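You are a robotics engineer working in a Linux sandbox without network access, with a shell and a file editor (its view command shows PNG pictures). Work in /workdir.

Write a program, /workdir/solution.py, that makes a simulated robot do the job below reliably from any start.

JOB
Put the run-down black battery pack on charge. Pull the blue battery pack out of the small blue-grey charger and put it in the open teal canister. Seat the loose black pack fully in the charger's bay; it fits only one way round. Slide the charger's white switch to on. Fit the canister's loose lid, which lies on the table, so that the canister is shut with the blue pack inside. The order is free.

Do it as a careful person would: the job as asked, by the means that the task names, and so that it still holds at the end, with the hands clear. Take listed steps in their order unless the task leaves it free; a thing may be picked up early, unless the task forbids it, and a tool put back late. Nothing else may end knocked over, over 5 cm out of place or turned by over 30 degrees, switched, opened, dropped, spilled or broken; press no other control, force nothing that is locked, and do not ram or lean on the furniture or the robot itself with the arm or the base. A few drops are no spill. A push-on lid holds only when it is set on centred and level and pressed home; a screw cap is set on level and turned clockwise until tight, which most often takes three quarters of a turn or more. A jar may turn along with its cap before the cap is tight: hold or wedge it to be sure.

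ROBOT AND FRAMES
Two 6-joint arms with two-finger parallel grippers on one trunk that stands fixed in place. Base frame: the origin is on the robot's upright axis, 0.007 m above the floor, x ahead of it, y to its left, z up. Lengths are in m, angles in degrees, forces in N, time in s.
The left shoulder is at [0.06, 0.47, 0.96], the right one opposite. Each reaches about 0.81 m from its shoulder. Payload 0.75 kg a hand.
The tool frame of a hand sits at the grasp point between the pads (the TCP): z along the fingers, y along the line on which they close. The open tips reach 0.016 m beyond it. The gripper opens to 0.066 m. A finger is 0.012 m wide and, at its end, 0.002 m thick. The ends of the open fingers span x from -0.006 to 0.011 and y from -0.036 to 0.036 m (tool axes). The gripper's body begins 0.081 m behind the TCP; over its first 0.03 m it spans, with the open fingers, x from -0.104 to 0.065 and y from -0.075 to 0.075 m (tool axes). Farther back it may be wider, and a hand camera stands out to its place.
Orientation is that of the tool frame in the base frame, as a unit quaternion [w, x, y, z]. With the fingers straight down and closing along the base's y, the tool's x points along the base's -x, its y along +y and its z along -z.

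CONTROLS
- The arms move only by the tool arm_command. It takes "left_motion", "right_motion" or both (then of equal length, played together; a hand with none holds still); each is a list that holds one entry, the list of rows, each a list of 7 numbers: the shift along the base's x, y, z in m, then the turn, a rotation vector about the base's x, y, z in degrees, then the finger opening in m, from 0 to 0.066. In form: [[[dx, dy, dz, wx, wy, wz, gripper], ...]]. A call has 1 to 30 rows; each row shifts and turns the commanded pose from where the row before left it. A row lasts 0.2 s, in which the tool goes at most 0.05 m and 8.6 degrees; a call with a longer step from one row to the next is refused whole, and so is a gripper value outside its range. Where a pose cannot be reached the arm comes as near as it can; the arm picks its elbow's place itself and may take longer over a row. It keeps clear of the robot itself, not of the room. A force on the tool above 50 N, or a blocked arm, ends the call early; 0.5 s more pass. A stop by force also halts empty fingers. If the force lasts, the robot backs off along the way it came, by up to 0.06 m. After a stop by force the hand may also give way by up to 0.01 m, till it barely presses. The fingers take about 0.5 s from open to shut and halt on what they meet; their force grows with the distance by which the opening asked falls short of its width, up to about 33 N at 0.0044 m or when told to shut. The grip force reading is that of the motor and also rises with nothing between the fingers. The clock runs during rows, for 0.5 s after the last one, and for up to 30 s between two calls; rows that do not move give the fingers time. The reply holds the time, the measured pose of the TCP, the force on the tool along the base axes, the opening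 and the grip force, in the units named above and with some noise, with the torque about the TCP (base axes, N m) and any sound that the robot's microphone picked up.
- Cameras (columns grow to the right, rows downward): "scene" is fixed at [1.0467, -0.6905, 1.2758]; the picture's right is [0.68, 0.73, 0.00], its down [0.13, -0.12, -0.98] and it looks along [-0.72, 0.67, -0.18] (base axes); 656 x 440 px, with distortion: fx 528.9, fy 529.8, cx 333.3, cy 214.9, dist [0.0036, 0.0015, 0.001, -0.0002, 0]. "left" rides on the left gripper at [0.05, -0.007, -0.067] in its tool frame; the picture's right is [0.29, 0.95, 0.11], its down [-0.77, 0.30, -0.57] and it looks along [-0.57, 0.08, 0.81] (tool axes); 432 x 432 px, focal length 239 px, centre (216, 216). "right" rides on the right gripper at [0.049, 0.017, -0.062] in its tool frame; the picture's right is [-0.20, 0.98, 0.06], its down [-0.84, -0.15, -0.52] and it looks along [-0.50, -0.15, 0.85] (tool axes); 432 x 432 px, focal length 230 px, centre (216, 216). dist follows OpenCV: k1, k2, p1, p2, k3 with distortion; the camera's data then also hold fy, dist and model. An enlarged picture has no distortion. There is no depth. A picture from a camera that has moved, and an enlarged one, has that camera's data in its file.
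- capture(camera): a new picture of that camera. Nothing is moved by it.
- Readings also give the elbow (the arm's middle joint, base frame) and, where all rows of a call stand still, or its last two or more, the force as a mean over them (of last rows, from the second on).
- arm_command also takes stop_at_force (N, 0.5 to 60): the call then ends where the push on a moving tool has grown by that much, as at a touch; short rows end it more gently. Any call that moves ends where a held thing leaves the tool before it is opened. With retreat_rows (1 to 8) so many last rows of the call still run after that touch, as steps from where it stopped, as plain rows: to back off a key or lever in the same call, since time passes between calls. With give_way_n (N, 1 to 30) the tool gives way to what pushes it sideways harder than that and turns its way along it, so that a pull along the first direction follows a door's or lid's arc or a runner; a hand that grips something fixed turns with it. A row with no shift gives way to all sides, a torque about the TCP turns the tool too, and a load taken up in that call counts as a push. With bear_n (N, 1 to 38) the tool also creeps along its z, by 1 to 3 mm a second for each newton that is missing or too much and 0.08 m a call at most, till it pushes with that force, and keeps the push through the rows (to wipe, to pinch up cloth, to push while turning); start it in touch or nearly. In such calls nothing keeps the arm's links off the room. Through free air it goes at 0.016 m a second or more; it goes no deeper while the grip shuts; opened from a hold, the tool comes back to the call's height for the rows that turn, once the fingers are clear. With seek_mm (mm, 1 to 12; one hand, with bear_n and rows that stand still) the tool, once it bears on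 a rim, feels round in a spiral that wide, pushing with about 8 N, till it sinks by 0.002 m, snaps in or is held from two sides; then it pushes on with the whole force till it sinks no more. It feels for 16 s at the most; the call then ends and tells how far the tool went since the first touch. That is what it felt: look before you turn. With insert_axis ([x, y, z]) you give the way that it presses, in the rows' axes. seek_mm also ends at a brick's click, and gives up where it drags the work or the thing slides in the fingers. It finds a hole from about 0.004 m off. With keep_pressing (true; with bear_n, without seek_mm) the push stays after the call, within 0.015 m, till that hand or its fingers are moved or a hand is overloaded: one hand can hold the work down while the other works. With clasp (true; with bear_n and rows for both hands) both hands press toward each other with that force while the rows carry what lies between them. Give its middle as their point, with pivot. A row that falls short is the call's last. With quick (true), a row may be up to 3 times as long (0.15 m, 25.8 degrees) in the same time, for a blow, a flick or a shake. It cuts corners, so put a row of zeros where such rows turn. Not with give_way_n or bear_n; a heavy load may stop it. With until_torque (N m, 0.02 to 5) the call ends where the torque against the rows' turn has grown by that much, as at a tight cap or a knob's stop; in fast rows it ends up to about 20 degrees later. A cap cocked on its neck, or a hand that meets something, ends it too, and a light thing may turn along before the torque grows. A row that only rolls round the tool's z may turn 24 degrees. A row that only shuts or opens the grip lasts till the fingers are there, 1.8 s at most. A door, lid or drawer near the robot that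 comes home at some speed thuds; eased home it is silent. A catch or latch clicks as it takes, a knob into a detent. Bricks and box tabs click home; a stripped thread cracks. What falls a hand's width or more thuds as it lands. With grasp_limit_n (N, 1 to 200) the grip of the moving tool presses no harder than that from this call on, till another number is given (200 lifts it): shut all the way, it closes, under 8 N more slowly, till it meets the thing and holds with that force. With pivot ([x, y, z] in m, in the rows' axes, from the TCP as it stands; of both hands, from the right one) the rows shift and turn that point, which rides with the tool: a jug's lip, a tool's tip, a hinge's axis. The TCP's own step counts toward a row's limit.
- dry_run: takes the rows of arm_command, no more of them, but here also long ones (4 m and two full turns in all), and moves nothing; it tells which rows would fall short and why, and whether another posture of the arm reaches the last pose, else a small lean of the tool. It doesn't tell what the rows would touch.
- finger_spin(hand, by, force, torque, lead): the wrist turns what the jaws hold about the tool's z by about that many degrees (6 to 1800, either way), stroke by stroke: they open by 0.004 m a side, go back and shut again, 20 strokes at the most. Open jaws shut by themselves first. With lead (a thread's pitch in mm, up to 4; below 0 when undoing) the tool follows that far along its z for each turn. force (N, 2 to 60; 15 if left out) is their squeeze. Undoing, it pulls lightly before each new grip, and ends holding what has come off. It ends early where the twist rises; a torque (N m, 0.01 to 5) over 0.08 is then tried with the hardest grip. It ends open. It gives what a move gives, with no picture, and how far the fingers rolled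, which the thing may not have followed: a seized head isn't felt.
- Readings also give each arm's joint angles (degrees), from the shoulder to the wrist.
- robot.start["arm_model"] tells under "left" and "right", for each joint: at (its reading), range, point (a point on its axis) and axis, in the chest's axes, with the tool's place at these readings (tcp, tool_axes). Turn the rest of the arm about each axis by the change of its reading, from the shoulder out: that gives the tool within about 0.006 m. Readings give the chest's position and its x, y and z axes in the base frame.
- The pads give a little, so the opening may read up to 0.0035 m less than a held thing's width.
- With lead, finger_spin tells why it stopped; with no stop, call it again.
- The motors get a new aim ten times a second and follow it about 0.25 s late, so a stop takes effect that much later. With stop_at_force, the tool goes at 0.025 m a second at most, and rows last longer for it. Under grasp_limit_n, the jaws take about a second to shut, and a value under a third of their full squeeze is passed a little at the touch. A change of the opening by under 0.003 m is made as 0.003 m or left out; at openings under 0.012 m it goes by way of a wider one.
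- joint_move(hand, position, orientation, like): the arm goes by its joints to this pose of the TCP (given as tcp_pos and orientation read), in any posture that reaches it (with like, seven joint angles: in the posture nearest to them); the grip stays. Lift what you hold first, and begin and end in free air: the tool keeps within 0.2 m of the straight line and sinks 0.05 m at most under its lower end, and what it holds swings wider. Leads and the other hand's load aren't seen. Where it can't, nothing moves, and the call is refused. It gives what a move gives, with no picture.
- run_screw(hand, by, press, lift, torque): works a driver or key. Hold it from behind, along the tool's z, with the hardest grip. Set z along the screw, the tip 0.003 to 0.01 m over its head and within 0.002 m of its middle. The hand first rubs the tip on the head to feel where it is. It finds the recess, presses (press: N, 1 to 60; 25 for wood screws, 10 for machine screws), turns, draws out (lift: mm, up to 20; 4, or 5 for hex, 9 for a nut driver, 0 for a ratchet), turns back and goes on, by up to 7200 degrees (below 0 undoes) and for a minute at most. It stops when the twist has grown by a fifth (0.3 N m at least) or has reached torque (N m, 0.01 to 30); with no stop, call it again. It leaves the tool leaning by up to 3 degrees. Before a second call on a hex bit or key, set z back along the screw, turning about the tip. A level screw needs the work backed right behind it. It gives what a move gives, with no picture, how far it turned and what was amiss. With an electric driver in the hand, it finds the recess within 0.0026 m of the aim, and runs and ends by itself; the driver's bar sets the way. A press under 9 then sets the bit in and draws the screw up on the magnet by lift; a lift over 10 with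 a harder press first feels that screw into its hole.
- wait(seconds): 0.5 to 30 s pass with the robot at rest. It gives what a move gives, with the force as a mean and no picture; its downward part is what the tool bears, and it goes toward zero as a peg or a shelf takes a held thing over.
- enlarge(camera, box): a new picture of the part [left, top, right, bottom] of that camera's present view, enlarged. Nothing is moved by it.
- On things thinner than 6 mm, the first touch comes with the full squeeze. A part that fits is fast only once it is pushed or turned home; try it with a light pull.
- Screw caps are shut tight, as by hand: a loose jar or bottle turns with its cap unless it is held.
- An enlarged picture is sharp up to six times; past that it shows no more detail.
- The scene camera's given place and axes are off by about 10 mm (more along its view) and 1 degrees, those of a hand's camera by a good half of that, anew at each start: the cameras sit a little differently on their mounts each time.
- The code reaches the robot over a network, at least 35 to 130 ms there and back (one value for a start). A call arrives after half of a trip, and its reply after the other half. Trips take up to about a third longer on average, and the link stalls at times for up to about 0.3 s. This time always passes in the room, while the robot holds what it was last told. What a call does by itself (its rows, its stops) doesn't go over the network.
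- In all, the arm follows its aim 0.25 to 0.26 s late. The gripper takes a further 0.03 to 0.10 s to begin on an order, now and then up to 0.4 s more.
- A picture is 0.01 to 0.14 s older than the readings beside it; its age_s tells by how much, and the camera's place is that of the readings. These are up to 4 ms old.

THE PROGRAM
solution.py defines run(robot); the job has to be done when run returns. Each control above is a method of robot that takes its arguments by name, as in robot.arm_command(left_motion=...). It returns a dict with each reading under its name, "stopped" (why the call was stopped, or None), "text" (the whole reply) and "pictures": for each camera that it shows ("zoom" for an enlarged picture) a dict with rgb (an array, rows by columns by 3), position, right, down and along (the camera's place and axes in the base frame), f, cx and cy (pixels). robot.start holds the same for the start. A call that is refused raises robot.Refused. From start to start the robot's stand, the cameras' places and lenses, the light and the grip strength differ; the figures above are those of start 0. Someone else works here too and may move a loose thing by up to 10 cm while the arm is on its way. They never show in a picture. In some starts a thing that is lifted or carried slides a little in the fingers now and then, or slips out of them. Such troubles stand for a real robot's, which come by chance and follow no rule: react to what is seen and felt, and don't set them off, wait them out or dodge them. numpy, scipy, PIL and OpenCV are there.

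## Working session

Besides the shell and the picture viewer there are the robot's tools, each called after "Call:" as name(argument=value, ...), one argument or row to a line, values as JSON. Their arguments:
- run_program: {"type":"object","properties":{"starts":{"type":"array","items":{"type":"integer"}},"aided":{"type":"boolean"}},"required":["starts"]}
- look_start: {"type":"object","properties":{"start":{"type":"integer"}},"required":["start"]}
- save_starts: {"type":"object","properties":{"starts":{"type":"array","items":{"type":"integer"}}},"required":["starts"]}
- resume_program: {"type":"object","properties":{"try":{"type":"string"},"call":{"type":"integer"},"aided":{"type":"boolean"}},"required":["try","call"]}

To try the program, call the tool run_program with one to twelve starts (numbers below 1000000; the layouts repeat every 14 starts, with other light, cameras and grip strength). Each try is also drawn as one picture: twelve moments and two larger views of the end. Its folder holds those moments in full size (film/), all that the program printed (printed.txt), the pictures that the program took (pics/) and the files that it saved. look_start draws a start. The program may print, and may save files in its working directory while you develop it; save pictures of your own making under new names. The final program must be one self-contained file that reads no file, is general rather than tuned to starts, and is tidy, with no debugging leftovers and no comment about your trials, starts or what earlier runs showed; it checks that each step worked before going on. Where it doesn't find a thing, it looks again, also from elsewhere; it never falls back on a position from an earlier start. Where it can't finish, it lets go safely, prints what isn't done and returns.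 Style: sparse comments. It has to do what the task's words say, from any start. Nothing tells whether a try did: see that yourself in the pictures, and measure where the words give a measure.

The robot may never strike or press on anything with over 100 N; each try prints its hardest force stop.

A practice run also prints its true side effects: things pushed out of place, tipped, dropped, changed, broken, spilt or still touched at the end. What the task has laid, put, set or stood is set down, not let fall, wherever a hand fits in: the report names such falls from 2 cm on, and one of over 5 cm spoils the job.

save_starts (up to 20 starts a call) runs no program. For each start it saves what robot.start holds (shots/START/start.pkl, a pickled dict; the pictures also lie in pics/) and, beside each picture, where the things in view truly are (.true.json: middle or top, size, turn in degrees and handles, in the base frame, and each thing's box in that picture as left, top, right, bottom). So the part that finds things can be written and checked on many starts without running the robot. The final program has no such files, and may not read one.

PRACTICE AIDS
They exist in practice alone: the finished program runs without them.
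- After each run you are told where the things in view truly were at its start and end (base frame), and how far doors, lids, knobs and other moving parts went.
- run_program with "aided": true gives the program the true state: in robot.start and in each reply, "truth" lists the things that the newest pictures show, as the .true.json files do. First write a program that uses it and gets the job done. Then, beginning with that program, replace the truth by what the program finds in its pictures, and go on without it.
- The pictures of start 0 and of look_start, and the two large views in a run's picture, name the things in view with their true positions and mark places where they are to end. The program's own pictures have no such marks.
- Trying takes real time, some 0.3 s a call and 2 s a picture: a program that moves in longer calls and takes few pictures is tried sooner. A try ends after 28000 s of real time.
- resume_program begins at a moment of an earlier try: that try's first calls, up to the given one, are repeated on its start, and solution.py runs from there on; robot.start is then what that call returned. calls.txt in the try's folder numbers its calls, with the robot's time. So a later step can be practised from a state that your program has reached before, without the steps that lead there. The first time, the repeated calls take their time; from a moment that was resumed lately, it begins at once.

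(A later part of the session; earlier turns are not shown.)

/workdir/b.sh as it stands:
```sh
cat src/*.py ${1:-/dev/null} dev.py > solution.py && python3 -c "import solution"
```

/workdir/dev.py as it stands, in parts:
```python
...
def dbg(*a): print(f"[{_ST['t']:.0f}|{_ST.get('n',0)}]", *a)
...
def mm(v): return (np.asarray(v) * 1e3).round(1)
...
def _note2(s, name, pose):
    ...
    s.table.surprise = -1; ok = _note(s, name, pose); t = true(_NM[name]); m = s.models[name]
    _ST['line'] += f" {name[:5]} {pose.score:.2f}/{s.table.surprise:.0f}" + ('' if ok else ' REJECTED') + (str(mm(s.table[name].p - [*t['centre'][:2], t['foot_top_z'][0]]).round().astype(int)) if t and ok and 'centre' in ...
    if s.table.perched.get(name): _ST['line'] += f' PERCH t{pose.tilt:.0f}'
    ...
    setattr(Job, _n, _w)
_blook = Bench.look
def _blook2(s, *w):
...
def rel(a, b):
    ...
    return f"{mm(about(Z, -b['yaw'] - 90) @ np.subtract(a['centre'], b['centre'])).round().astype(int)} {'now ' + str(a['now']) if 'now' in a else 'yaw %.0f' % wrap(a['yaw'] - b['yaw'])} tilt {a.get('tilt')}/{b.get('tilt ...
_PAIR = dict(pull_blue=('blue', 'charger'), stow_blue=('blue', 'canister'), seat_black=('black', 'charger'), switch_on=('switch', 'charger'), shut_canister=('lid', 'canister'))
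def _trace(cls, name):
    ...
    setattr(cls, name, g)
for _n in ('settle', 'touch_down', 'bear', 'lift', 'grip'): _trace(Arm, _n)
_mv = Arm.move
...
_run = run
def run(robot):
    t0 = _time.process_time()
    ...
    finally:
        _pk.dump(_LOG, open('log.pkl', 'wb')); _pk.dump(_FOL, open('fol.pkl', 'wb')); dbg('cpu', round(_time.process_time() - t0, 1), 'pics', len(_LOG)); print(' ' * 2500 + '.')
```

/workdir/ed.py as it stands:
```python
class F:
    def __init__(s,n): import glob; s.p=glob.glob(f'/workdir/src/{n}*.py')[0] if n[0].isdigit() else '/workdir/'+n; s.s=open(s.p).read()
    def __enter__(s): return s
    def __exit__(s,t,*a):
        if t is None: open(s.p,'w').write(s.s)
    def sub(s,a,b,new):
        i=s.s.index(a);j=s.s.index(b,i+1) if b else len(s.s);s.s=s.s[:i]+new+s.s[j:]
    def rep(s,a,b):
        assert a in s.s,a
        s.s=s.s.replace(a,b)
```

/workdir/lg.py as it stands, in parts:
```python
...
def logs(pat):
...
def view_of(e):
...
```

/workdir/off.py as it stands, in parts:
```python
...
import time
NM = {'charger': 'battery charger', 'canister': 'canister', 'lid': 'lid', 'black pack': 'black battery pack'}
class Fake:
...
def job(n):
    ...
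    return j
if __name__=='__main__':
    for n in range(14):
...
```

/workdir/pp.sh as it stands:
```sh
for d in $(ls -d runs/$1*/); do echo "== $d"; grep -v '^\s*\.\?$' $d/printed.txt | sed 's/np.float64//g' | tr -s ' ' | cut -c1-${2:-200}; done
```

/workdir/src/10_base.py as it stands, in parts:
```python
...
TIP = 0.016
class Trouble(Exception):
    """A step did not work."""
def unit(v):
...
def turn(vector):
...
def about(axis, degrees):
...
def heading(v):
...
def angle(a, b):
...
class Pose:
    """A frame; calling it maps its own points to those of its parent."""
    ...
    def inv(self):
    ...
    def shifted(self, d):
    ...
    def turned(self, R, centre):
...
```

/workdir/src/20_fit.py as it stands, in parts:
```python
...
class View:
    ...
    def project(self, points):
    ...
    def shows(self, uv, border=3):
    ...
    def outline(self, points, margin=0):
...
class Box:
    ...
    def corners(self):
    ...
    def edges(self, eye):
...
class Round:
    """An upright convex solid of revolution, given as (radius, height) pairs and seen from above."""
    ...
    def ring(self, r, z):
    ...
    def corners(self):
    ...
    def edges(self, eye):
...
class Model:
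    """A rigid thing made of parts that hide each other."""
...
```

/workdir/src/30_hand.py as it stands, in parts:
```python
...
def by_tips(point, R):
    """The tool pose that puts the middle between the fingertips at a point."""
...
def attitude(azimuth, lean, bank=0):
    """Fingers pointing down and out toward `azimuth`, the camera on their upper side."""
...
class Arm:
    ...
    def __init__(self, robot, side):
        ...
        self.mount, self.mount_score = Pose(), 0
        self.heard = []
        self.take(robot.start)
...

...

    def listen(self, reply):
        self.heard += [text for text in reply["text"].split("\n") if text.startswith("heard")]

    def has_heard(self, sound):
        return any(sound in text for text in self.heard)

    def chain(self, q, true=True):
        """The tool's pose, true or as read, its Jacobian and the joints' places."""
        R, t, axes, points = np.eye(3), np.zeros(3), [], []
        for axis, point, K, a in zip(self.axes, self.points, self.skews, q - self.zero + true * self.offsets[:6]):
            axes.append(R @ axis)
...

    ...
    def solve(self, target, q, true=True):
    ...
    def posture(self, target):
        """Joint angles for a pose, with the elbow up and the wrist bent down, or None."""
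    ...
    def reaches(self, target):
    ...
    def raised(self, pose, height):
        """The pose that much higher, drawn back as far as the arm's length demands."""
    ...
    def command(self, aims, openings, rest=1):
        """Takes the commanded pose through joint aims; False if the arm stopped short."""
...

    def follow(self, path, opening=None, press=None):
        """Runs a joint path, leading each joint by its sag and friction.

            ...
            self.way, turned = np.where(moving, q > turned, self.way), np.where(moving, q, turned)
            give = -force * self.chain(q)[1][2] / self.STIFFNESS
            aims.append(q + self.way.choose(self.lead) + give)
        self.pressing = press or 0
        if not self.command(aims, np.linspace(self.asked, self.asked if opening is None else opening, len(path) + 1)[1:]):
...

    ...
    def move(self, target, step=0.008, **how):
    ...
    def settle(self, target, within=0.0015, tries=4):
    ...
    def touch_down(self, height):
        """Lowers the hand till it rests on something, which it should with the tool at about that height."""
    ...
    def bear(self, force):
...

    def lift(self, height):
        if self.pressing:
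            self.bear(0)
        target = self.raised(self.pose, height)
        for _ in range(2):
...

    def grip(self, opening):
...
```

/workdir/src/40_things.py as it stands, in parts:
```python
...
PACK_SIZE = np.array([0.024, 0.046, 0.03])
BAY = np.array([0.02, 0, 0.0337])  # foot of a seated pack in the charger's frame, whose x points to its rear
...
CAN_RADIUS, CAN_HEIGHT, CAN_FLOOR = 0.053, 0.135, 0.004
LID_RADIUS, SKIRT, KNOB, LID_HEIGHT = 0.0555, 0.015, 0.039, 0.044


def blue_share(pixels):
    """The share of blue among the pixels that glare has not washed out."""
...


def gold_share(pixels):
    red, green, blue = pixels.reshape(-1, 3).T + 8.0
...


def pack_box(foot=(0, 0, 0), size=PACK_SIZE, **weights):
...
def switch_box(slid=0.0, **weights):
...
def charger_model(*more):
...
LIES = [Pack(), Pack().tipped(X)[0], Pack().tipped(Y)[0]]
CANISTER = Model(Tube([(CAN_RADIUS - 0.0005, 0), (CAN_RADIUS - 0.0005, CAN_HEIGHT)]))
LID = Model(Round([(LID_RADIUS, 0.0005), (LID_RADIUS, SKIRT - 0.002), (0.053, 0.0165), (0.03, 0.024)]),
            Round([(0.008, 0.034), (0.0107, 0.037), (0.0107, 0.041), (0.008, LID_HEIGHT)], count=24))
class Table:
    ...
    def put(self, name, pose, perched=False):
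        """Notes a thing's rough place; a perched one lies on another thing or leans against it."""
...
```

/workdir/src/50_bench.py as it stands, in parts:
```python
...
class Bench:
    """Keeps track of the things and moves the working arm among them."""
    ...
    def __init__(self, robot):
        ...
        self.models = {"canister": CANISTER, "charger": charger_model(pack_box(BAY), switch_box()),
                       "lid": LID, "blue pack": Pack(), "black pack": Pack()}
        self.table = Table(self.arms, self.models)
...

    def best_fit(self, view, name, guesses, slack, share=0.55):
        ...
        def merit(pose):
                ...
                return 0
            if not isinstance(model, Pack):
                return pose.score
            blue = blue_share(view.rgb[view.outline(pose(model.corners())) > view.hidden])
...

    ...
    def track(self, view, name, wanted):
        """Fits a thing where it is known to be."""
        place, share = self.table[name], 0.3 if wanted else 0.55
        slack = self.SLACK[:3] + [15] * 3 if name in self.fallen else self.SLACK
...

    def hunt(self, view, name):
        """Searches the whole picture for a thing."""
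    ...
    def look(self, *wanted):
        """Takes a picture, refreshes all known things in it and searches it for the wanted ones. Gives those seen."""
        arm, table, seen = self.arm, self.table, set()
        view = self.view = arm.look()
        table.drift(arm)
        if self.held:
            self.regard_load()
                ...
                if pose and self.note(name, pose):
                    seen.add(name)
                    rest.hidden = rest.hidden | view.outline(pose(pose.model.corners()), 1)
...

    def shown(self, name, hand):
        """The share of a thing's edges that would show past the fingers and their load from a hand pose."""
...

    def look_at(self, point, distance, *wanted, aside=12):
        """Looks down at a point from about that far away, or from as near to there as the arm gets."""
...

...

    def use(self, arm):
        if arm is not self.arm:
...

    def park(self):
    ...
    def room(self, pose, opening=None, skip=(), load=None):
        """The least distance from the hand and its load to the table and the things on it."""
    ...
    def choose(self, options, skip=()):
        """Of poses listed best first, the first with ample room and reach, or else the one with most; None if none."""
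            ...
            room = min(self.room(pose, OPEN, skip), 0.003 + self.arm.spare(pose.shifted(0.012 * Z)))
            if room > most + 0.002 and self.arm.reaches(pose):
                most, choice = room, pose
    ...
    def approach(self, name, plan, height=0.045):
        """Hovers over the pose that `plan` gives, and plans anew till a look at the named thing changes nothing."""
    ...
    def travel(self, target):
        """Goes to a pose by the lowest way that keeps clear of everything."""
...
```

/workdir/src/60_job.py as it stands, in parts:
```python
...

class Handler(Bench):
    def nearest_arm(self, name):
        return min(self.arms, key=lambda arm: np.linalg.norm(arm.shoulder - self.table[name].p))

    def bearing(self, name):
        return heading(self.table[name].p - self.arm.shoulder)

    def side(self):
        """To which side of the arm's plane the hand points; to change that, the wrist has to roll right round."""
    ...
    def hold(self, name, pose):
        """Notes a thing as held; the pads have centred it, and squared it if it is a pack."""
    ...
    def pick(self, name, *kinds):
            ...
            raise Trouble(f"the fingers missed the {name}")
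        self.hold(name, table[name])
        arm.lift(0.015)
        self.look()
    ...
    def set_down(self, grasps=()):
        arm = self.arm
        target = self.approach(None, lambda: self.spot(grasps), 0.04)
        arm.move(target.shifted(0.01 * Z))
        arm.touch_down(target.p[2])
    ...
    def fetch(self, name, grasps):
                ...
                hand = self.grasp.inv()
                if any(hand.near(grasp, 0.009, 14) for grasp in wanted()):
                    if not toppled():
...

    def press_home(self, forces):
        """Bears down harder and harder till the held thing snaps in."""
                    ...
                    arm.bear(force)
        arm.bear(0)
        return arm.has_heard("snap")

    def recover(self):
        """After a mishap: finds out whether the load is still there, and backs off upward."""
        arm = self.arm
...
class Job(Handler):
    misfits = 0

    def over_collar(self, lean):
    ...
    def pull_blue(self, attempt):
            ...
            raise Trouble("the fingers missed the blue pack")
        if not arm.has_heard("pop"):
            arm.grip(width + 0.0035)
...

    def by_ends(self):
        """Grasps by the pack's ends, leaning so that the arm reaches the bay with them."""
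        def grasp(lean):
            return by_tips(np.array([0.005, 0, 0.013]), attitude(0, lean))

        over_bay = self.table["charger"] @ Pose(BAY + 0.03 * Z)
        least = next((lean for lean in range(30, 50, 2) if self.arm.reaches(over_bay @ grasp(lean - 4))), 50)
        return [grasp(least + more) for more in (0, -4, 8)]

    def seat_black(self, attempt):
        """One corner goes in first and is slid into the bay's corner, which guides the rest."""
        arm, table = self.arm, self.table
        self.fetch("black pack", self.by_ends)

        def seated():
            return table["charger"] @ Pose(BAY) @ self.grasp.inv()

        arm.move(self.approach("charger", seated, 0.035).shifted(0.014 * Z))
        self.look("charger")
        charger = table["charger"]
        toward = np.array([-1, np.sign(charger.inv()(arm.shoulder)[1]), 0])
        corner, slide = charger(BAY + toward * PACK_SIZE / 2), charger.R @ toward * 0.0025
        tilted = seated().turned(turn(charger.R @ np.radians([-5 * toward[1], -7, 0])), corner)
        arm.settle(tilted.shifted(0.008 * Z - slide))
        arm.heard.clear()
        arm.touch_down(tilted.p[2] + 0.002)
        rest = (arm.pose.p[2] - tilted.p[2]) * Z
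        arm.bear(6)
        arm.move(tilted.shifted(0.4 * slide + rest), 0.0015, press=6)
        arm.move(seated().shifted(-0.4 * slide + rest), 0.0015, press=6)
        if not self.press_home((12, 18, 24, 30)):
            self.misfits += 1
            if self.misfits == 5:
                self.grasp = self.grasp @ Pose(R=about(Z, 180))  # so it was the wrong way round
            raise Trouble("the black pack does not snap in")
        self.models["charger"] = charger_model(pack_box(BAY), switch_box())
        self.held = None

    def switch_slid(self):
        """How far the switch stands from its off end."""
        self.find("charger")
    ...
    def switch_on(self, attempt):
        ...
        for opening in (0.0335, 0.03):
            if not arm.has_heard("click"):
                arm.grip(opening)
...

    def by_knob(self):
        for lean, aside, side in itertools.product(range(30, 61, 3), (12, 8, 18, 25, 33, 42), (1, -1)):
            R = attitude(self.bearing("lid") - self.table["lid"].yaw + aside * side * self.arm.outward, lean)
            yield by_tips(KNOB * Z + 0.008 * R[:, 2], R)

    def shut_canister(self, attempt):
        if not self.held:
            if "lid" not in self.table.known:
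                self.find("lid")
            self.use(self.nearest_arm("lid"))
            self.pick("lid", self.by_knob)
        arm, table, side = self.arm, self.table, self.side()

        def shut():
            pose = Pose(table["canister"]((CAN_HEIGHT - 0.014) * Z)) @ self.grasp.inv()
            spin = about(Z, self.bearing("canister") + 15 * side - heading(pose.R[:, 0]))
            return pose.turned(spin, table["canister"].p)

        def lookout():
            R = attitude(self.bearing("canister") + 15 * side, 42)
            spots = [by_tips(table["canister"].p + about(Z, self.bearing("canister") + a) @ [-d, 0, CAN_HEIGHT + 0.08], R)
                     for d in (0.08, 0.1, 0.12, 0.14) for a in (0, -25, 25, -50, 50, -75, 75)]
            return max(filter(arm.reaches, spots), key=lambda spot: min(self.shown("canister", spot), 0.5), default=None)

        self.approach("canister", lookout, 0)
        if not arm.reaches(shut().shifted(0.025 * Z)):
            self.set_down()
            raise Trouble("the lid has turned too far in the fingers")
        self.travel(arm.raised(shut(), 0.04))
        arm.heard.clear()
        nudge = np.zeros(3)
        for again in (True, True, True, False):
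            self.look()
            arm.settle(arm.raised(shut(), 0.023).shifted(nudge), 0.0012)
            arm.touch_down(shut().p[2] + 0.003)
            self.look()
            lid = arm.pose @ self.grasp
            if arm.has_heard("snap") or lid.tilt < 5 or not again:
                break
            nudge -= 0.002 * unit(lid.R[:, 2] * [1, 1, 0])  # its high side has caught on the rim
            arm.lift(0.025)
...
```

```bash
cd /workdir; cat > t16.py <<'EOF'
from tools import *
for r in sys.argv[1:]:
    F=pickle.load(open(f'runs/{r}/fol.pkl','rb'));print(r);k=0
    for e in F:
        if e['press'] is not None and np.all(e['path'][-1]==e['q0']):
            dq=e['q']-e['q0'];d=e['J']@dq
            k+=1
            if k>14: break
            print(e['n'],'F',e['press'],'way',e['way'],'dq',np.degrees(dq).round(2),'aim-q',np.degrees(e['aim']-e['q']).round(1),'d',(d[:3]*1e3).round(1))
EOF
python3 t16.py 031_start20 031_start24 031_start27
```

```text
031_start20
16 F 16 way [1 1 1 0 0 1] dq [ 0.02 -0.2   0.29  0.18  0.39  0.37] aim-q [ 0.1  1.9  1.6  0.9  1.  -0.1] d [-2.3 -0.5 -0.5]
22 F 0 way [0 1 0 1 1 0] dq [-0.01  0.2  -0.46  0.19  0.55 -0.11] aim-q [-0.1 -0.6 -0.3 -0.1 -0.5 -0.1] d [-0.3  0.3  0.1]
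73 F 6 way [1 1 1 1 0 1] dq [ 0.04  0.01  0.06 -0.21 -0.11 -0.05] aim-q [0.1 0.5 0.7 0.8 0.7 0.3] d [ 0.1  0.1 -0.2]
76 F 12 way [1 1 0 1 1 0] dq [-0.05  0.02 -0.11  0.51  0.38  0.02] aim-q [ 0.2  1.2  0.4  0.6  1.  -0.7] d [-1.1  0.3 -0.4]
77 F 18 way [1 1 0 1 1 0] dq [-0.   -0.03 -0.08  0.21  0.57 -0.06] aim-q [ 0.1  2.   0.9  1.3  1.4 -0.6] d [-1.5 -0.4 -0.1]
78 F 24 way [1 1 0 1 1 0] dq [-0.02 -0.01 -0.06  0.6   0.71 -0.48] aim-q [ 0.1  2.7  1.4  1.4  1.8 -0.2] d [-2.4  0.1 -0.9]
79 F 30 way [1 1 0 1 1 0] dq [ 0.01  0.04  0.1   0.75  1.28 -0.33] aim-q [ 0.1  3.4  1.8  1.6  1.7 -0.3] d [-4.9 -0.5 -3.1]
80 F 0 way [1 1 0 1 1 0] dq [ 0.18  0.36 -0.57  0.2   0.67 -0.23] aim-q [-0.1 -0.6 -0.3 -0.  -0.5 -0.4] d [-0.6  2.  -0.8]
91 F 6 way [1 1 1 0 0 1] dq [ 0.11 -0.    0.16 -0.55 -0.21  0.34] aim-q [-0.   0.5  0.5  0.7  0.6 -0.1] d [ 0.1  0.  -0.4]
94 F 12 way [1 1 0 1 1 0] dq [-0.02  0.04 -0.12  0.28  0.33  0.19] aim-q [ 0.1  1.2  0.6  0.8  1.  -0.6] d [-0.8  0.2 -0.2]
95 F 18 way [1 1 0 1 1 0] dq [-0.06 -0.1   0.06  0.54  0.45  0.15] aim-q [ 0.2  2.1  1.   1.   1.3 -0.6] d [-2.  -0.  -0.2]
96 F 24 way [1 1 0 1 1 0] dq [-0.12 -0.08  0.06  0.67  0.33 -0.05] aim-q [ 0.2  2.7  1.5  1.3  1.9 -0.4] d [-1.6 -0.  -0.3]
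97 F 30 way [1 1 0 1 1 0] dq [-0.09 -0.03 -0.12  0.71  0.88 -0.22] aim-q [ 0.2  3.4  2.2  1.6  1.8 -0.2] d [-2.7 -0.2 -0.3]
98 F 0 way [1 1 0 1 1 0] dq [ 0.02 -0.17 -0.04  0.24  0.48 -0.24] aim-q [ 0.1 -0.1 -0.6 -0.  -0.1 -0.2] d [-1.6  0.1  1.2]
031_start24
21 F 16 way [0 1 1 0 0 1] dq [-0.06 -0.01  0.03  0.24 -0.07 -0.26] aim-q [-0.   1.7  1.4  1.4  1.2  0.4] d [-0.   0.  -0.3]
25 F 0 way [0 1 0 1 1 0] dq [-0.04  0.05 -0.3   0.23  0.24 -0.18] aim-q [-0.1 -0.5 -0.2 -0.2 -0.1 -0.1] d [0.1 0.3 0.9]
72 F 6 way [1 1 1 0 0 1] dq [ 0.08  0.04  0.02 -0.3   0.04 -0.36] aim-q [-0.1  0.7  0.1  0.9  0.6  0.2] d [-0.1  0.1 -0.3]
75 F 12 way [0 1 0 1 1 0] dq [ 0.    0.12 -0.25  0.13  0.39 -0.5 ] aim-q [-0.1  1.3  0.2  1.2  1.1  0.1] d [-0.3 -0.1 -0.2]
76 F 18 way [0 1 0 1 1 0] dq [-0.03 -0.04  0.01  0.18  0.19 -0.5 ] aim-q [-0.1  2.3  0.4  1.8  1.8  0.1] d [-0.6 -0.4 -0.1]
77 F 24 way [0 1 0 1 1 0] dq [-0.08  0.03 -0.04  0.49  0.26 -0.19] aim-q [-0.   2.9  1.1  2.1  2.2 -0.2] d [-0.9 -0.1 -0.9]
78 F 0 way [0 1 0 1 1 0] dq [-0.03 -0.01 -0.09  0.17  0.16 -0.26] aim-q [-0.1 -0.  -1.1 -0.1  0.3 -0.1] d [-0.2 -0.1  0.3]
110 F 6 way [1 0 1 1 0 0] dq [ 0.03 -0.16  0.31 -0.1   0.42 -0.46] aim-q [ 0.2 -1.7  0.2 -0.1  0.2  0.4] d [-1.5  1.6 -1.3]
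111 F 12 way [1 0 1 1 0 0] dq [ 0.18 -0.14  0.62 -0.47  1.03 -0.23] aim-q [ 0.  -1.   0.5 -0.2  0.4  0.2] d [-3.6  3.3 -4.9]
112 F 18 way [1 0 1 1 0 0] dq [ 0.09 -0.81  0.78 -0.41  1.34  0.02] aim-q [ 0.1  0.4  0.9 -0.6  0.7 -0.1] d [-4.8  5.9  0.3]
113 F 24 way [1 0 1 1 0 0] dq [ 0.17 -1.02  0.88 -0.53  1.51 -0.08] aim-q [ 0.1  1.3  1.4 -0.9  1.2  0. ] d [-5.9  6.7  1.4]
114 F 0 way [1 0 1 1 0 0] dq [ 0.15 -0.67  0.46 -0.19  0.21  0.2 ] aim-q [ 0.1 -2.  -0.6  0.4 -0.4 -0.2] d [-2.8  1.9  3. ]
031_start27
16 F 16 way [0 1 1 0 0 1] dq [ 0.05  0.02  0.04 -0.24  0.06  0.03] aim-q [-0.1  1.5  1.7  1.5  1.2  0.1] d [-0.2 -0.2 -0.4]
19 F 0 way [0 1 0 1 1 0] dq [ 0.06 -0.03 -0.07 -0.11  0.29  0.28] aim-q [-0.1 -0.6 -0.1 -0.1 -0.2 -0.2] d [-0.6 -0.1  0.4]
67 F 6 way [1 1 1 0 0 1] dq [ 0.18  0.03  0.03 -0.74  0.11  0.36] aim-q [-0.1  0.2  0.8  0.9  0.4  0.1] d [-0.2  0.1 -0.2]
70 F 12 way [1 1 0 1 1 0] dq [ 0.02  0.12 -0.37  0.16  0.74 -0.31] aim-q [0.  0.9 0.6 1.2 0.7 0.4] d [-0.9 -0.2  0.1]
71 F 18 way [1 1 0 1 1 0] dq [-0.    0.04 -0.2   0.23  0.61 -0.2 ] aim-q [0.  1.7 1.  1.6 1.4 0.3] d [-1.2 -0.2 -0.1]
72 F 24 way [1 1 0 1 1 0] dq [-0.07 -0.02 -0.09  0.53  0.66 -0.03] aim-q [0.1 2.5 1.5 1.8 1.9 0.1] d [-1.9 -0.3 -0.5]
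73 F 0 way [1 1 0 1 1 0] dq [-0.08  0.21 -0.58  0.65  0.9  -0.38] aim-q [ 0.1 -0.7 -0.3 -0.3 -0.6  0.5] d [-0.9  0.2  0. ]
105 F 6 way [0 0 1 1 0 0] dq [ 0.03  0.04  0.9  -0.08  0.03 -0.02] aim-q [ 0.1 -2.  -0.   0.   0.3  0.4] d [-2.2 -1.6 -6.9]
106 F 12 way [0 0 1 1 0 0] dq [-0.02 -0.59  1.17 -0.06  0.01  0.16] aim-q [ 0.1 -0.6  0.3 -0.3  1.1  0.2] d [-3.4 -3.1 -2.7]
107 F 0 way [0 0 1 1 0 0] dq [-0.06 -0.45  0.65  0.18 -0.23  0.27] aim-q [ 0.2 -2.2 -0.4  0.1 -0.2  0.1] d [-1.5 -1.3  0.3]
```

```bash
cd /workdir
for r in 031_start20 031_start22 031_start28 031_start23; do echo == $r; ./pp.sh $r 150 | sed -n '/STEP pull/,/STEP stow/p' | grep -av "STEP\|look" | cut -d' ' -f2- ; done; ./pp.sh 031_start23 200 | sed -n '/STEP stow/,$p' | head -22
```

```text
== 031_start20
settle [0 0 0] o59.2 z949.2 L31 F7 [20 0 30] yaw 0 tilt 0/0 @[ 591 -260 916]
grip 0 o40.9 z948.8 L31 F6 [20 1 30] yaw 0 tilt 0/0 @[ 591 -260 916]
grip 0.0444 o44.1 z948.6 L31 F4 [20 0 30] yaw 0 tilt 0/0 @[ 591 -260 916]
touch_down -0.1 o43.7 z942.3 L31 F11 [20 0 30] yaw 0 tilt 0/0 @[ 592 -259 916]
bear 16 o43.7 z941.8 L31 F22 [20 0 30] yaw 0 tilt 0/0 @[ 590 -259 916]
grip 0 o41.3 z941.9 L31 F21 [20 0 29] yaw 0 tilt 0/0 @[ 589 -259 916]
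pressmove 16 [-3.5 -1.3 0.1] o41.3 L28.2 F[-14. -6. 12.] [22 0 29] yaw 0 tilt 2/2 @[ 585 -261 918]
pressmove 16 [-3.1 -1.1 0.2] o41.3 L25.4 F[-14. -6. 11.] [22 0 28] yaw 0 tilt 5/5 @[ 582 -262 920]
pressmove 16 [-3.1 -0.8 -0.1] o41.3 L22.9 F[-16. -5. 11.] [24 -1 27] yaw 0 tilt 7/7 @[ 578 -262 922]
pressmove 16 [-3. -0.6 0.2] o41.3 L20.3 F[-14. -6. 11.] [25 0 26] yaw 0 tilt 10/10 @[ 575 -263 924]
!! heard: pop
bear 0 o41.6 z943.5 L20 F-5 [21 0 34] yaw -1 tilt 11/0 @[ 579 -263 916]
lift 0.03 o41.6 z972.4 L20 F-9 [21 0 63] yaw -1 tilt 11/0 @[ 579 -263 916]
== 031_start22
settle [2 0 0] o58.9 z955.3 L31 F4 [20 -1 29] yaw 0 tilt 0/0 @[587 190 922]
grip 0 o40.7 z955.3 L31 F0 [20 0 29] yaw 0 tilt 0/0 @[587 189 922]
grip 0.0442 o44.5 z955.1 L31 F4 [20 0 29] yaw 0 tilt 0/0 @[587 189 922]
touch_down -1.1 o44.5 z947.0 L32 F-0 [20 0 29] yaw 0 tilt 0/0 @[587 189 922]
bear 16 o44.5 z947.3 L32 F14 [20 0 29] yaw 0 tilt 0/0 @[585 190 922]
grip 0 o40.7 z947.3 L32 F18 [20 0 29] yaw 0 tilt 0/0 @[585 190 922]
pressmove 16 [-2.6 1.5 0.1] o40.7 L29.0 F[-17. 8. 11.] [21 0 29] yaw 0 tilt 2/2 @[582 191 923]
pressmove 16 [-3.1 1.6 -0.1] o40.7 L26.4 F[-17. 9. 10.] [23 1 28] yaw 0 tilt 4/4 @[578 193 925]
!! heard: pop
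pressmove 16 [-4.2 0.6 -0.2] o40.7 L24.0 F[-19. 10. 12.] [22 0 33] yaw -1 tilt 8/0 @[575 194 922]
bear 0 o40.7 z947.7 L24 F8 [23 1 33] yaw -1 tilt 8/0 @[575 194 922]
lift 0.03 o40.7 z971.7 L23 F-9 [21 2 57] yaw -1 tilt 9/0 @[575 194 922]
== 031_start28
settle [-1 0 -7][-1 0 -6][-1 2 -5][ 0 -1 0] o60.1 z943.5 L35 F1 [20 1 29] yaw 0 tilt 0/0 @[597 165 912]
grip 0 o41.0 z943.8 L35 F2 [19 0 29] yaw 0 tilt 0/0 @[597 165 912]
grip 0.0445 o45.0 z943.6 L35 F-4 [20 1 29] yaw 0 tilt 0/0 @[596 165 912]
touch_down -0.0 o44.6 z936.2 L36 F11 [20 0 29] yaw 0 tilt 0/0 @[597 165 912]
bear 16 o45.0 z936.4 L36 F19 [19 0 29] yaw 0 tilt 0/0 @[596 166 912]
grip 0 o41.4 z936.3 L35 F15 [20 1 29] yaw 0 tilt 0/0 @[595 165 912]
pressmove 16 [-3.9 2.1 0.1] o41.0 L32.5 F[-15. 10. 11.] [21 0 29] yaw 0 tilt 2/2 @[590 167 914]
pressmove 16 [-3.3 1.6 -0. ] o41.0 L29.5 F[-16. 11. 10.] [22 -1 28] yaw 0 tilt 5/5 @[586 169 916]
pressmove 16 [-3.5 1.8 0.3] o41.0 L26.6 F[-18. 12. 9.] [24 0 26] yaw 0 tilt 8/8 @[582 170 919]
pressmove 16 [-2.9 1.9 -0.2] o41.0 L23.7 F[-19. 12. 10.] [25 0 25] yaw 0 tilt 11/11 @[579 172 921]
!! heard: pop
bear 0 o41.4 z937.3 L23 F-2 [24 1 34] yaw 0 tilt 12/0 @[580 172 912]
lift 0.03 o41.4 z965.3 L23 F-8 [22 4 62] yaw 0 tilt 12/0 @[580 172 912]
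== 031_start23
settle [ 0 0 -1] o60.0 z955.3 L31 F7 [20 1 29] yaw 0 tilt 0/0 @[ 585 -214 925]
grip 0 o40.9 z955.1 L31 F1 [20 -1 29] yaw 0 tilt 0/0 @[ 585 -213 925]
grip 0.0444 o44.9 z953.9 L31 F2 [20 -1 29] yaw 0 tilt 0/0 @[ 585 -213 925]
touch_down -1.3 o44.9 z948.3 L31 F3 [20 -1 29] yaw 0 tilt 0/0 @[ 585 -213 925]
bear 16 o44.9 z948.7 L30 F9 [20 0 29] yaw 0 tilt 0/0 @[ 584 -213 925]
grip 0 o41.5 z948.9 L30 F8 [20 0 29] yaw 0 tilt 0/0 @[ 583 -214 925]
!! heard: pop
pressmove 16 [-2. -1. 0.3] o41.4 L27.5 F[-11. -6. 12.] [20 0 30] yaw 0 tilt 2/0 @[ 581 -215 925]
bear 0 o41.4 z949.3 L27 F-0 [20 0 30] yaw 0 tilt 1/0 @[ 581 -215 925]
lift 0.03 o41.4 z977.3 L27 F-7 [21 0 58] yaw 0 tilt 1/0 @[ 581 -215 925]
[40|21] STEP stow_blue
[45|23] look#5 : HELD 0.94 d[0. 0.1 0.4] r[-0.1 0.8 -0. ] tilt 1/1 black 0.83/19[11 9 -4]
[50|26] touch_down 1.9 o41.4 z920.5 L28 F12 [ 32 -179 -48] yaw 11 tilt 0/0 @[459 -43 973]
[52|27] grip 0.066 o65.3 z921.0 L28 F10 [ 31 -179 -52] yaw 12 tilt 0/0 @[459 -43 973]
[55|28] lift 0.04 o66.0 z965.2 L29 F-8 [ 31 -179 -52] yaw 12 tilt 0/0 @[459 -43 973]
[70|32] look#6 blue : blue 0.96/4[14 8 -3]
[75|36] settle [ 1 -1 1][ 0 -1 0][0 0 0] o45.0 z940.1 L8 F4 [ 31 -179 -52] yaw 12 tilt 0/0 @[459 -43 973]
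[76|37] grip 0 o23.2 z940.0 L8 F8 [ 30 -179 -52] yaw 13 tilt 0/0 @[459 -43 973]
[77|38] lift 0.015 o23.2 z953.4 L8 F-9 [ 31 -179 -38] yaw 13 tilt 0/0 @[459 -43 973]
[77|39] look#7 : HELD 0.83 d[ 0.7 0.1 -1.3] r[ 0.2 -1.1 -0.5] tilt 1/0
[82|40] !! stopped in row 10 (right hand): the held thing left the tool; the commanded pose is now the measured one
[82|40] TROUBLE the arm was stopped
[83|41] grip 0 o0.0 z1110.8 L17 F10 [ 59 -120 -55] yaw -56 tilt 90/0 @[459 -43 973]
[86|42] lift 0.03 o0.0 z1154.3 L18 F-14 [ 59 -120 -55] yaw -56 tilt 90/0 @[459 -43 973]
[87|43] grip 0.066 o65.5 z1151.3 L18 F-8 [ 59 -120 -55] yaw -56 tilt 90/0 @[459 -43 973]
[87|43] STEP stow_blue
[87|44] look#8 blue : black 0.88/7[10 -1 -4] blue 0.97/0[10 0 -4] LIE h24 top[-1 0 0] truetilt 90
[98|48] look#9 blue : charg 0.85/9[15 16 -3] lid 0.84/7[10 16 -3] blue 0.96/0[13 14 -3] LIE h24 top[-1 0 0] truetilt 90
[98|48] TROUBLE a place is out of reach
[102|49] grip 0.066 o65.5 z968.8 L29 F6 [ 59 -120 -55] yaw -56 tilt 90/0 @[459 -43 973]
[104|50] lift 0.03 o65.5 z1001.3 L29 F-9 [ 59 -120 -55] yaw -56 tilt 90/0 @[459 -43 973]
[105|51] grip 0.066 o65.5 z1001.3 L29 F-8 [ 59 -120 -55] yaw -56 tilt 90/0 @[459 -43 973]
```

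```bash
cd /workdir && cat > t17.py <<'EOF'
from off import *
j=job(9);arm=j.arm;j.models['charger']=charger_model(switch_box())
j.models['blue pack']=LIES[1];j.table.put('blue pack',Pose([.507,-.168,0],about(Z,-61)))
for kind in (j.righting_grasps,j.any_grasps):
    t=j.choose((j.table['blue pack']@g for g in kind('blue pack')),skip=['blue pack'])
    if t is None: print('none');continue
    print(t.room,angle(t.R[:,2],-Z),heading(t.R[:,2]),np.degrees(arm.posture(t)),np.degrees(arm.solve(arm.raised(t,.045),arm.posture(t))))
print(np.degrees(arm.limits).T)
EOF
python3 t17.py
cat > t18.py <<'EOF'
# black-pack hunts on all logged pictures: true and false finds
from off import *
from lg import logs,view_of
import multiprocessing as mp
def one(a):
    n,L=a;out=[];j=job(int(n.split('start')[1])%14)
    for i,e in enumerate(L[:14]):
        T={t['name']:t for t in e['truth']}
        if 'cam' not in e or e['opening']<.06 or 'battery charger' not in T or (i and np.allclose(e['cam'][0],L[i-1]['cam'][0],atol=.01)): continue
        v=view_of(e);j.table.state[0]=T['battery charger']['foot_top_z'][0]
        for f in e.get('fits',[]):
            if f[0] in('charger','canister','lid'): v.hidden|=v.outline((v.pose@Pose(f[1],f[2]))(j.models[f[0]].corners()),1)
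        t=T.get('black battery pack')
        for k in range(2):
            p=j.hunt(v,'black pack')
            if p is None: break
            ok=t is not None and np.linalg.norm(p.p[:2]-t['centre'][:2])<.04
            m=v.outline(p(p.model.corners()));px=v.rgb[m>v.hidden]+8.
            out.append((ok,round(p.score,2),round(float(np.median(px.max(1)/px.min(1))),2),round(float(np.mean(px.max(1)>1.6*px.min(1)+10)),2),round(p.count/p.model.edges(p.inv()(v.pose.p))[:,6].sum(),2),len(px),n,i))
            v.hidden|=v.outline(p(p.model.corners()),6)
    return out
if __name__=='__main__':
    R=sum(mp.Pool(2).map(one,[x for p in sys.argv[1:] for x in logs(p)],1),[]);pickle.dump(R,open('t18.pkl','wb'))
    T=np.array([r[1:6] for r in R if r[0]]);print(len(T));print(np.percentile(T,[0,5,25,50,95,100],axis=0))
    for r in R:
        if not r[0]: print(*r)
EOF
time python3 t18.py '031_*' '029_*' '025_*'
```

```text
none
0.007967140903870892 30.000000000198472 29.000000000000014 [35.276  20.0042 93.5905 -5.2421 36.7161  9.6048] [35.276  17.1032 88.9145 -4.4882 44.266   8.6162]
[[-171. -100.   22. -171. -101. -171.]
 [ 171.   66.  174.  171.  122.  171.]]
38
[[   0.73      1.01      0.        0.58    329.    ]
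 [   0.7485    1.02      0.        0.7615  503.55  ]
 [   0.88      1.03      0.        1.      732.25  ]
 [   0.92      1.04      0.        1.      983.    ]
 [   0.9915    1.1615    0.        1.     6534.55  ]
 [   1.        1.18      0.        1.     8758.    ]]
False 0.81 1.09 0.02 0.84 782 031_start24 0
False 0.71 1.04 0.0 1.0 688 029_start5 0
real	0m39.511s
user	1m12.825s
sys	0m1.493s
```

```bash
cd /workdir && cp -r src src_031 && python3 - <<'EOF'
from ed import F
with F('30') as f:
    f.rep("self.heard = []","self.heard = \"\"")
    f.sub("    def listen(self","    def chain(",'''    def listen(self, reply):
        self.heard += "".join(text for text in reply["text"].split("\\n") if text.startswith("heard"))

    @property
    def snapped(self):
        """Whether something has snapped in and not popped out again."""
        return self.heard.rfind("snap") > self.heard.rfind("pop")

''')
    f.rep('''            give = -force * self.chain(q)[1][2] / self.STIFFNESS
            aims.append(q + self.way.choose(self.lead) + give)
''','''            aims.append(q + self.way.choose(self.lead) + self.give(q, force))
''')
    f.rep('''    def follow(self, path''','''    def give(self, q, force):
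        return -force * self.chain(q)[1][2] / self.STIFFNESS

    def follow(self, path''')
    f.rep('''    def lift(self, height):
        if self.pressing:
            self.bear(0)
''','''    def push(self, force, q=None):
        """Bears down from the middle of the joints' friction, which then keeps the hand from sliding."""
        q = self.q if q is None else q
        forces = np.linspace(self.pressing, force, int(abs(force - self.pressing) / 5) + 2)[1:]
        self.pressing = force
        if not self.command([q + self.lead.mean(0) + self.give(q, f) for f in forces], [self.asked] * len(forces)):
            raise Trouble("the arm was stopped")

    def lift(self, height):
        if self.pressing:
            self.push(0)
''')
with F('40') as f:
    f.sub("def blue_share","def gold_share",'''def has_colour_of(name, pixels):
    """Whether enough of the pixels that glare has not washed out are of this thing's colour."""
    red, green, blue = pixels = pixels.reshape(-1, 3).T + 8.0
    tinted = (green > 1.2 * red) & (blue > 1.15 * red)
    if name == "blue pack":
        tinted &= (blue > 1.35 * red) & (blue > np.minimum(1.05 * green, 258))
    elif name == "black pack":
        tinted = pixels.max(0) > 1.45 * pixels.min(0)
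    share = (tinted.sum() + 3) / ((tinted | (blue < 258)).sum() + 10)
    return share < 0.35 if name == "black pack" else share > 0.25 or name in ("canister", "charger")


''')
    f.rep("LID_RADIUS, SKIRT, KNOB, LID_HEIGHT = 0.0555, 0.015, 0.039, 0.044","LID_RADIUS, SKIRT, DOME, KNOB, LID_HEIGHT = 0.0555, 0.015, 0.024, 0.039, 0.044")
    f.rep("(0.03, 0.024)]","(0.03, DOME)]")
with F('50') as f:
    f.sub("            if not isinstance(model, Pack):\n                return pose.score","            grain =",'''            if not has_colour_of(name, view.rgb[view.outline(pose(model.corners())) > view.hidden]):
                return 0
            if not isinstance(model, Pack):
                return pose.score
''')
    f.rep("place, share = self.table[name], 0.3 if wanted else 0.55",'place, share = self.table[name], 0.55 if not wanted else 0.15 if name == "canister" else 0.3')
    f.rep('''searches it for the wanted ones. Gives those seen."""
        arm, table, seen = self.arm, self.table, set()''','''searches it for the wanted ones.

        Gives the things seen, each with whether the sighting is a sure one.
        """
        arm, table, seen = self.arm, self.table, {}''')
    f.rep("seen.add(name)","seen[name] = known or pose.score > 0.87")
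    f.sub("    def shown(self","    def look_at",'''    def shown(self, points, hand):
        """The share of the points that would show past the fingers and their load from a hand pose."""
        view = copy.copy(self.view)
        view.pose = hand @ self.arm.on_tool
        return view.shows(view.project(points), 15).mean()

''')
    f.sub("    def look_at","    def use(",'''    def look_at(self, point, name, aside):
        """Looks down at a point for a thing, from as near to above it as the arm gets."""
        arm, options = self.arm, []
        bearing = heading(point - arm.shoulder)
        for back, lean, more in itertools.product(np.arange(0, 0.3, 0.03), range(30, 61, 6), (0, 12)):
            R = attitude(bearing + (aside + more) * arm.outward, lean)
            eye = point - R @ [-0.085, 0, 0.33] - back * about(Z, bearing) @ X
            options.append(Pose(eye - R @ arm.on_tool.p, R))
        spot = next((pose for pose in options if self.room(pose) > 0.03 and arm.reaches(pose)), None)
        if spot is None:
            return {}
        self.travel(spot)
        return self.look(name)

    def find(self, name, near=None):
        """Looks for a thing from here, then round its last place, then all round the charger."""
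        table, seen = self.table, self.look(name)
        charger = table["charger"].p
        near = (table[name].p if near is None else near) * [1, 1, 0] + table.height * Z
        wider = [charger + [x, y, 0] for x in (-0.2, -0.03, 0.14) for y in (-0.3, -0.1, 0.1, 0.3)]
        places = [near, near - 0.1 * Y, near + 0.1 * Y, near, *sorted(wider, key=lambda p: np.linalg.norm(p - near))]
        for i, place in enumerate(places):
            if seen.get(name):
                break
            if i == 3 and name not in ("canister", "charger"):
                self.fallen.add(name)
            seen = self.look_at(place, name, 40 if i % 4 == 3 else 12)
            if name in seen and not seen[name]:
                seen = self.look_at(table[name].p, name, 26)
        if not seen.get(name):
            raise Trouble(f"cannot find the {name}")

    def survey(self):
        """Finds the charger from the height at which the hands start, then the other things round it."""
        table, arms = self.table, sorted(self.arms, key=lambda arm: arm is not self.arm)
        for (x, y), arm in itertools.product(((0.42, 0.2), (0.45, 0.45), (0.38, 0.03)), arms):
            point = np.array([x, y * arm.outward, arm.chain(arm.home)[0].p[2]])
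            azimuth = heading(point - arm.shoulder) + 25 * arm.outward
            spot = next(filter(arm.reaches, (Pose(point, attitude(azimuth, lean)) for lean in range(44, 70, 6))), None)
            if spot:
                self.use(arm)
                self.travel(spot)
                if self.look("charger"):
                    break
        else:
            raise Trouble("cannot find the charger")
        self.find("canister", near=table["charger"].p)
        for name, beside, ahead in (("lid", "canister", 0.15), ("black pack", "charger", -0.15)):
            with contextlib.suppress(Trouble):
                self.find(name, near=table[beside].p + ahead * X)

''')
    f.rep("if room > most + 0.002 and self.arm.reaches(pose):","if room > most + 0.002 and self.arm.reaches(pose) and self.arm.reaches(self.arm.raised(pose, 0.05)):")
with F('60') as f:
    f.rep('''class Handler(Bench):
    def nearest_arm(self, name):
        return min(self.arms, key=lambda arm: np.linalg.norm(arm.shoulder - self.table[name].p))
''','''class Handler(Bench):
    def __init__(self, robot):
        super().__init__(robot)
        self.picked_at = {}

    def nearest_arm(self, *names):
        return min(self.arms, key=lambda arm: max(np.linalg.norm(arm.shoulder - self.table[name].p) for name in names))
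''')
    f.rep('''        self.hold(name, table[name])
''','''        if not table.perched[name]:
            self.picked_at[name] = target
        self.hold(name, table[name])
''')
    f.rep('''        target = self.approach(None, lambda: self.spot(grasps), 0.04)
''','''        before = self.picked_at.get(self.held)
        target = self.approach(None, lambda: (self.spot(grasps) or before) if grasps else (before or self.spot(())), 0.04)
''')
    f.rep("if any(hand.near(grasp, 0.009, 14) for grasp in wanted()):","if any(hand.near(grasp, 0.009, 14) and hand(TIP * Z)[2] > grasp(TIP * Z)[2] - 0.006 for grasp in wanted()):")
    f.sub("    def press_home","    def recover",'''    def press(self, forces):
        """Bears down harder and harder till something snaps in."""
        arm, q = self.arm, self.arm.q
        with contextlib.suppress(Trouble):
            for force in forces:
                if not arm.snapped:
                    arm.push(force, q)
            arm.push(2)

    def press_home(self, top):
        """Presses the load into its seat through the grip and, if that does not hold, with the fingertips on its top."""
        arm, name = self.arm, self.held
        self.press((12, 18, 24))
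        pose, self.held = arm.pose @ self.grasp, None
        self.table.put(name, pose, perched=True)
        self.way_round[name] = pose.yaw
        self.fallen.add(name)
        on_top = by_tips(pose((top + 0.002) * Z), arm.pose.R)
        self.persist(lambda attempt: self.let_go())
        if not arm.snapped:
            arm.grip(0.03)
            arm.settle(on_top.shifted(0.008 * Z))
            arm.touch_down(on_top.p[2])
            self.press((12, 20, 27, 33, 39))
            self.persist(lambda attempt: self.let_go(0.03))
        if not arm.snapped:
            raise Trouble(f"the {name} does not snap in")
        self.table.known.remove(name)

    def persist(self, step):
        for attempt in range(8):
            try:
                if attempt:
                    self.recover()
                return step(attempt)
            except Trouble:
                if attempt == 7:
                    raise

''')
    f.rep('not arm.has_heard("pop")','"pop" not in arm.heard')
    f.rep('not arm.has_heard("click")','"click" not in arm.heard')
    f.rep('''        arm.bear(0)
        if "pop" not in arm.heard:
''','''        arm.bear(0)
        if "pop" not in arm.heard:
            arm.move(arm.pose.shifted(0.003 * Z), 0.001, press=0)
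        if "pop" not in arm.heard:
''')
    f.sub("    def by_ends","    def switch_slid",'''    def by_ends(self):
        """Grasps by the pack's ends, leaning so that the arm reaches the bay with them."""
        def grasp(lean):
            return by_tips(np.array([0.005, 0, 0.014]), attitude(0, lean))

        over_bay = self.table["charger"] @ Pose(BAY + 0.03 * Z)
        least = next((lean for lean in range(30, 50, 2) if self.arm.reaches(over_bay @ grasp(lean - 4))), 50)
        return [grasp(least + more) for more in (0, -4, 8)]

    def pack_in_bay(self):
        """Looks at the charger, which may have slid, and gives the held pack's pose from the middle of the bay."""
        self.table.put("charger", self.table["charger"])
        self.look("charger")
        return (self.table["charger"] @ Pose(BAY)).inv() @ self.arm.pose @ self.grasp

    def seat_black(self, attempt):
        """One corner goes in first and is slid into the bay's corner, which guides the rest."""
        arm, table = self.arm, self.table
        if self.presses == 3:
            self.presses += 1
            self.way_round["black pack"] += 180  # it does not fit this way round
        self.fetch("black pack", self.by_ends)

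        def seated():
            return table["charger"] @ Pose(BAY) @ self.grasp.inv()

        arm.move(self.approach("charger", seated, 0.035).shifted(0.014 * Z))
        self.look("charger")
        charger = table["charger"]
        toward = np.array([-1, np.sign(charger.inv()(arm.shoulder)[1]), 0])
        corner, slide = toward * PACK_SIZE / 2, 0.003
        tilted = seated().turned(turn(charger.R @ np.radians([-5 * toward[1], -7, 0])), charger(BAY + corner))
        arm.settle(tilted.shifted(0.008 * Z - 0.002 * charger.R @ toward))
        arm.touch_down(tilted.p[2] + 0.002)
        floor = arm.pose.p[2]
        arm.bear(5)
        for press in (5, 2, 0):
            place = arm.pose.p + charger.R @ (toward * slide)
            arm.move(Pose([*place[:2], min(place[2], floor)], tilted.R), 0.0015, press=press)
            gap = (corner - self.pack_in_bay()(corner)) * toward
            if gap.max() < 0.0005:
                break
            slide = np.clip(gap + 0.002, 0, 0.005)
        arm.move(arm.pose.turned(seated().R @ arm.pose.R.T, (arm.pose @ self.grasp)(corner)), 0.0015, press=6)
        if self.pack_in_bay().p[2] > 0.003 + 0.0005 * attempt and not arm.snapped:
            raise Trouble("the black pack has caught on the bay's rim")
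        self.presses += 1
        self.press_home(PACK_SIZE[2])
        self.models["charger"] = charger_model(pack_box(BAY), switch_box())

    def put_back(self, attempt):
        """Takes the charger by the seated pack and slides it back, if it has crept from its place."""
        arm, table = self.arm, self.table
        self.find("charger")
        shift = (self.charger_place - table["charger"].p) * [1, 1, 0]
        if np.linalg.norm(shift) < 0.028 or attempt > 2:
            return

        def plan():
            poses = (table["charger"] @ by_tips(BAY + [0.005, 0, 0.014], attitude(0, lean)) for lean in range(34, 58, 4))
            return next((pose for pose in poses if arm.reaches(pose.shifted(shift + 0.02 * Z))), None)

        target = self.approach("charger", plan)
        arm.settle(target)
        arm.grip(PACK_SIZE[1] - 0.007)
        arm.move(target.shifted(shift), 0.003, press=3)
        self.let_go()
        table.put("charger", table["charger"].shifted(shift))

''')
    f.rep("        arm.heard.clear()\n        with contextlib.suppress(Trouble):\n            arm.move(target.shifted(table","        arm.heard = \"\"\n        with contextlib.suppress(Trouble):\n            arm.move(target.shifted(table")
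    f.sub("    def by_knob","def run(robot)",'''    def by_knob(self):
        """Grasps by the lid's knob, leaning so that the arm reaches over the canister with them."""
        arm, over_mouth = self.arm, self.table["canister"]((CAN_HEIGHT + KNOB + 0.01) * Z)
        for lean in range(30, 61, 3):
            if arm.reaches(by_tips(over_mouth, attitude(self.bearing("canister") + 15, lean - 5))):
                for aside, side in itertools.product((12, 8, 18, 25, 33, 42), (1, -1)):
                    R = attitude(self.bearing("lid") - self.table["lid"].yaw + aside * side * arm.outward, lean)
                    yield by_tips(KNOB * Z + 0.008 * R[:, 2], R)

    def shut_canister(self, attempt):
        if not self.held:
            if "lid" not in self.table.known:
                self.find("lid")
            self.use(self.nearest_arm("lid", "canister"))
            self.pick("lid", self.by_knob)
        arm, table, side = self.arm, self.table, self.side()
        seat = (CAN_HEIGHT - 0.012) * Z

        def shut():
            pose = Pose(table["canister"](seat)) @ self.grasp.inv()
            pose = pose.turned(about(Z, self.bearing("canister") + 15 * side - heading(pose.R[:, 0])), table["canister"].p)
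            if not arm.reaches(pose.shifted(0.022 * Z)):
                self.set_down()
                raise Trouble("the lid has turned too far in the fingers")
            return pose

        rim, pose = table["canister"](CANISTER.parts[0].ring(CAN_RADIUS, CAN_HEIGHT)), shut()
        lookouts = [pose.shifted(about(Z, self.bearing("canister") + way) @ [-away, 0, 0.025 + away / 2])
                    for away in (0.06, 0.08, 0.11) for way in range(0, 360, 20)]
        self.travel(max(filter(arm.reaches, lookouts), key=lambda spot: min(self.shown(rim, spot), 0.45), default=lookouts[0]))
        self.find("canister")
        self.travel(arm.raised(shut(), 0.04))
        self.look()
        arm.settle(shut().shifted(0.021 * Z), 0.0012)
        height = shut().p[2]
        for force in (6, 10, 10, 14, 14):
            arm.touch_down(height)
            arm.push(force)
            self.look()
            lid = table["canister"].inv() @ arm.pose @ self.grasp
            if arm.snapped or (lid.p[2] < seat[2] + 0.004 + 0.001 * attempt and lid.tilt < 6):
                break
            if lid.tilt > 4:  # its low side is over the rim and draws the canister in under it
                arm.move(arm.pose.shifted(0.002 * Z - 0.005 * unit(table["canister"].R @ lid.R[:, 2] * [1, 1, 0])), 0.002, press=0)
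        else:
            raise Trouble("the lid has caught on the rim")
        self.press_home(DOME)
        self.models["canister"] = Model(Round([(LID_RADIUS, 0), (LID_RADIUS, CAN_HEIGHT + 0.03)]))

    def work(self):
        steps = [("pull the blue pack out", self.pull_blue), ("put it in the canister", self.stow_blue),
                 ("seat the black pack", self.seat_black), ("put the charger back", self.put_back),
                 ("switch it on", self.switch_on), ("shut the canister", self.shut_canister)]
        try:
            self.survey()
            self.charger_place = self.table["charger"].p
            while steps:
                self.arm.heard = ""
                self.persist(steps[0][1])
                steps.pop(0)
        except Trouble as trouble:
            print(f"Stopped: {trouble}. Not done: {', '.join(words for words, _ in steps)}.")
            with contextlib.suppress(Trouble):
                self.recover()
                if self.held:
                    self.set_down()
        with contextlib.suppress(Trouble):
            self.persist(lambda attempt: self.park())


''')
    f.rep("    misfits = 0\n","    presses, charger_place = 0, None\n")
with F('dev.py') as f:
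    f.rep("('settle', 'touch_down', 'bear', 'lift', 'grip')","('settle', 'touch_down', 'bear', 'push', 'lift', 'grip')")
    f.rep("_PAIR = dict(","_PAIR = dict(put_back=('black', 'charger'), ")
    f.rep("_blook = Bench.look","""_pib = Job.pack_in_bay
def _pib2(s):
    r = _pib(s); dbg('  in_bay centre', mm(r([0, 0, .015]) + BAY - [0, 0, .019]), 'tilt', round(r.tilt), 'yaw', round(r.yaw, 1), rel('black', 'charger')); return r
Job.pack_in_bay = _pib2
_blook = Bench.look""")
EOF
grep -n "has_heard\|heard.clear\|blue_share" src/*.py; ./b.sh && echo ok
```

```text
ok
```

```bash
cd /workdir && sed -i 's/for lean in range(44, 70, 6)/for lean in range(38, 70, 6)/' src/50_bench.py && sed -i "s/; print(' ' \* 2500 + '.')/; print('\\\\n' * 3000 + '.')/" dev.py && tail -1 dev.py && ./b.sh && echo ok
```

```text
        _pk.dump(_LOG, open('log.pkl', 'wb')); _pk.dump(_FOL, open('fol.pkl', 'wb')); dbg('cpu', round(_time.process_time() - t0, 1), 'pics', len(_LOG)); print('\n' * 3000 + '.')
ok
```

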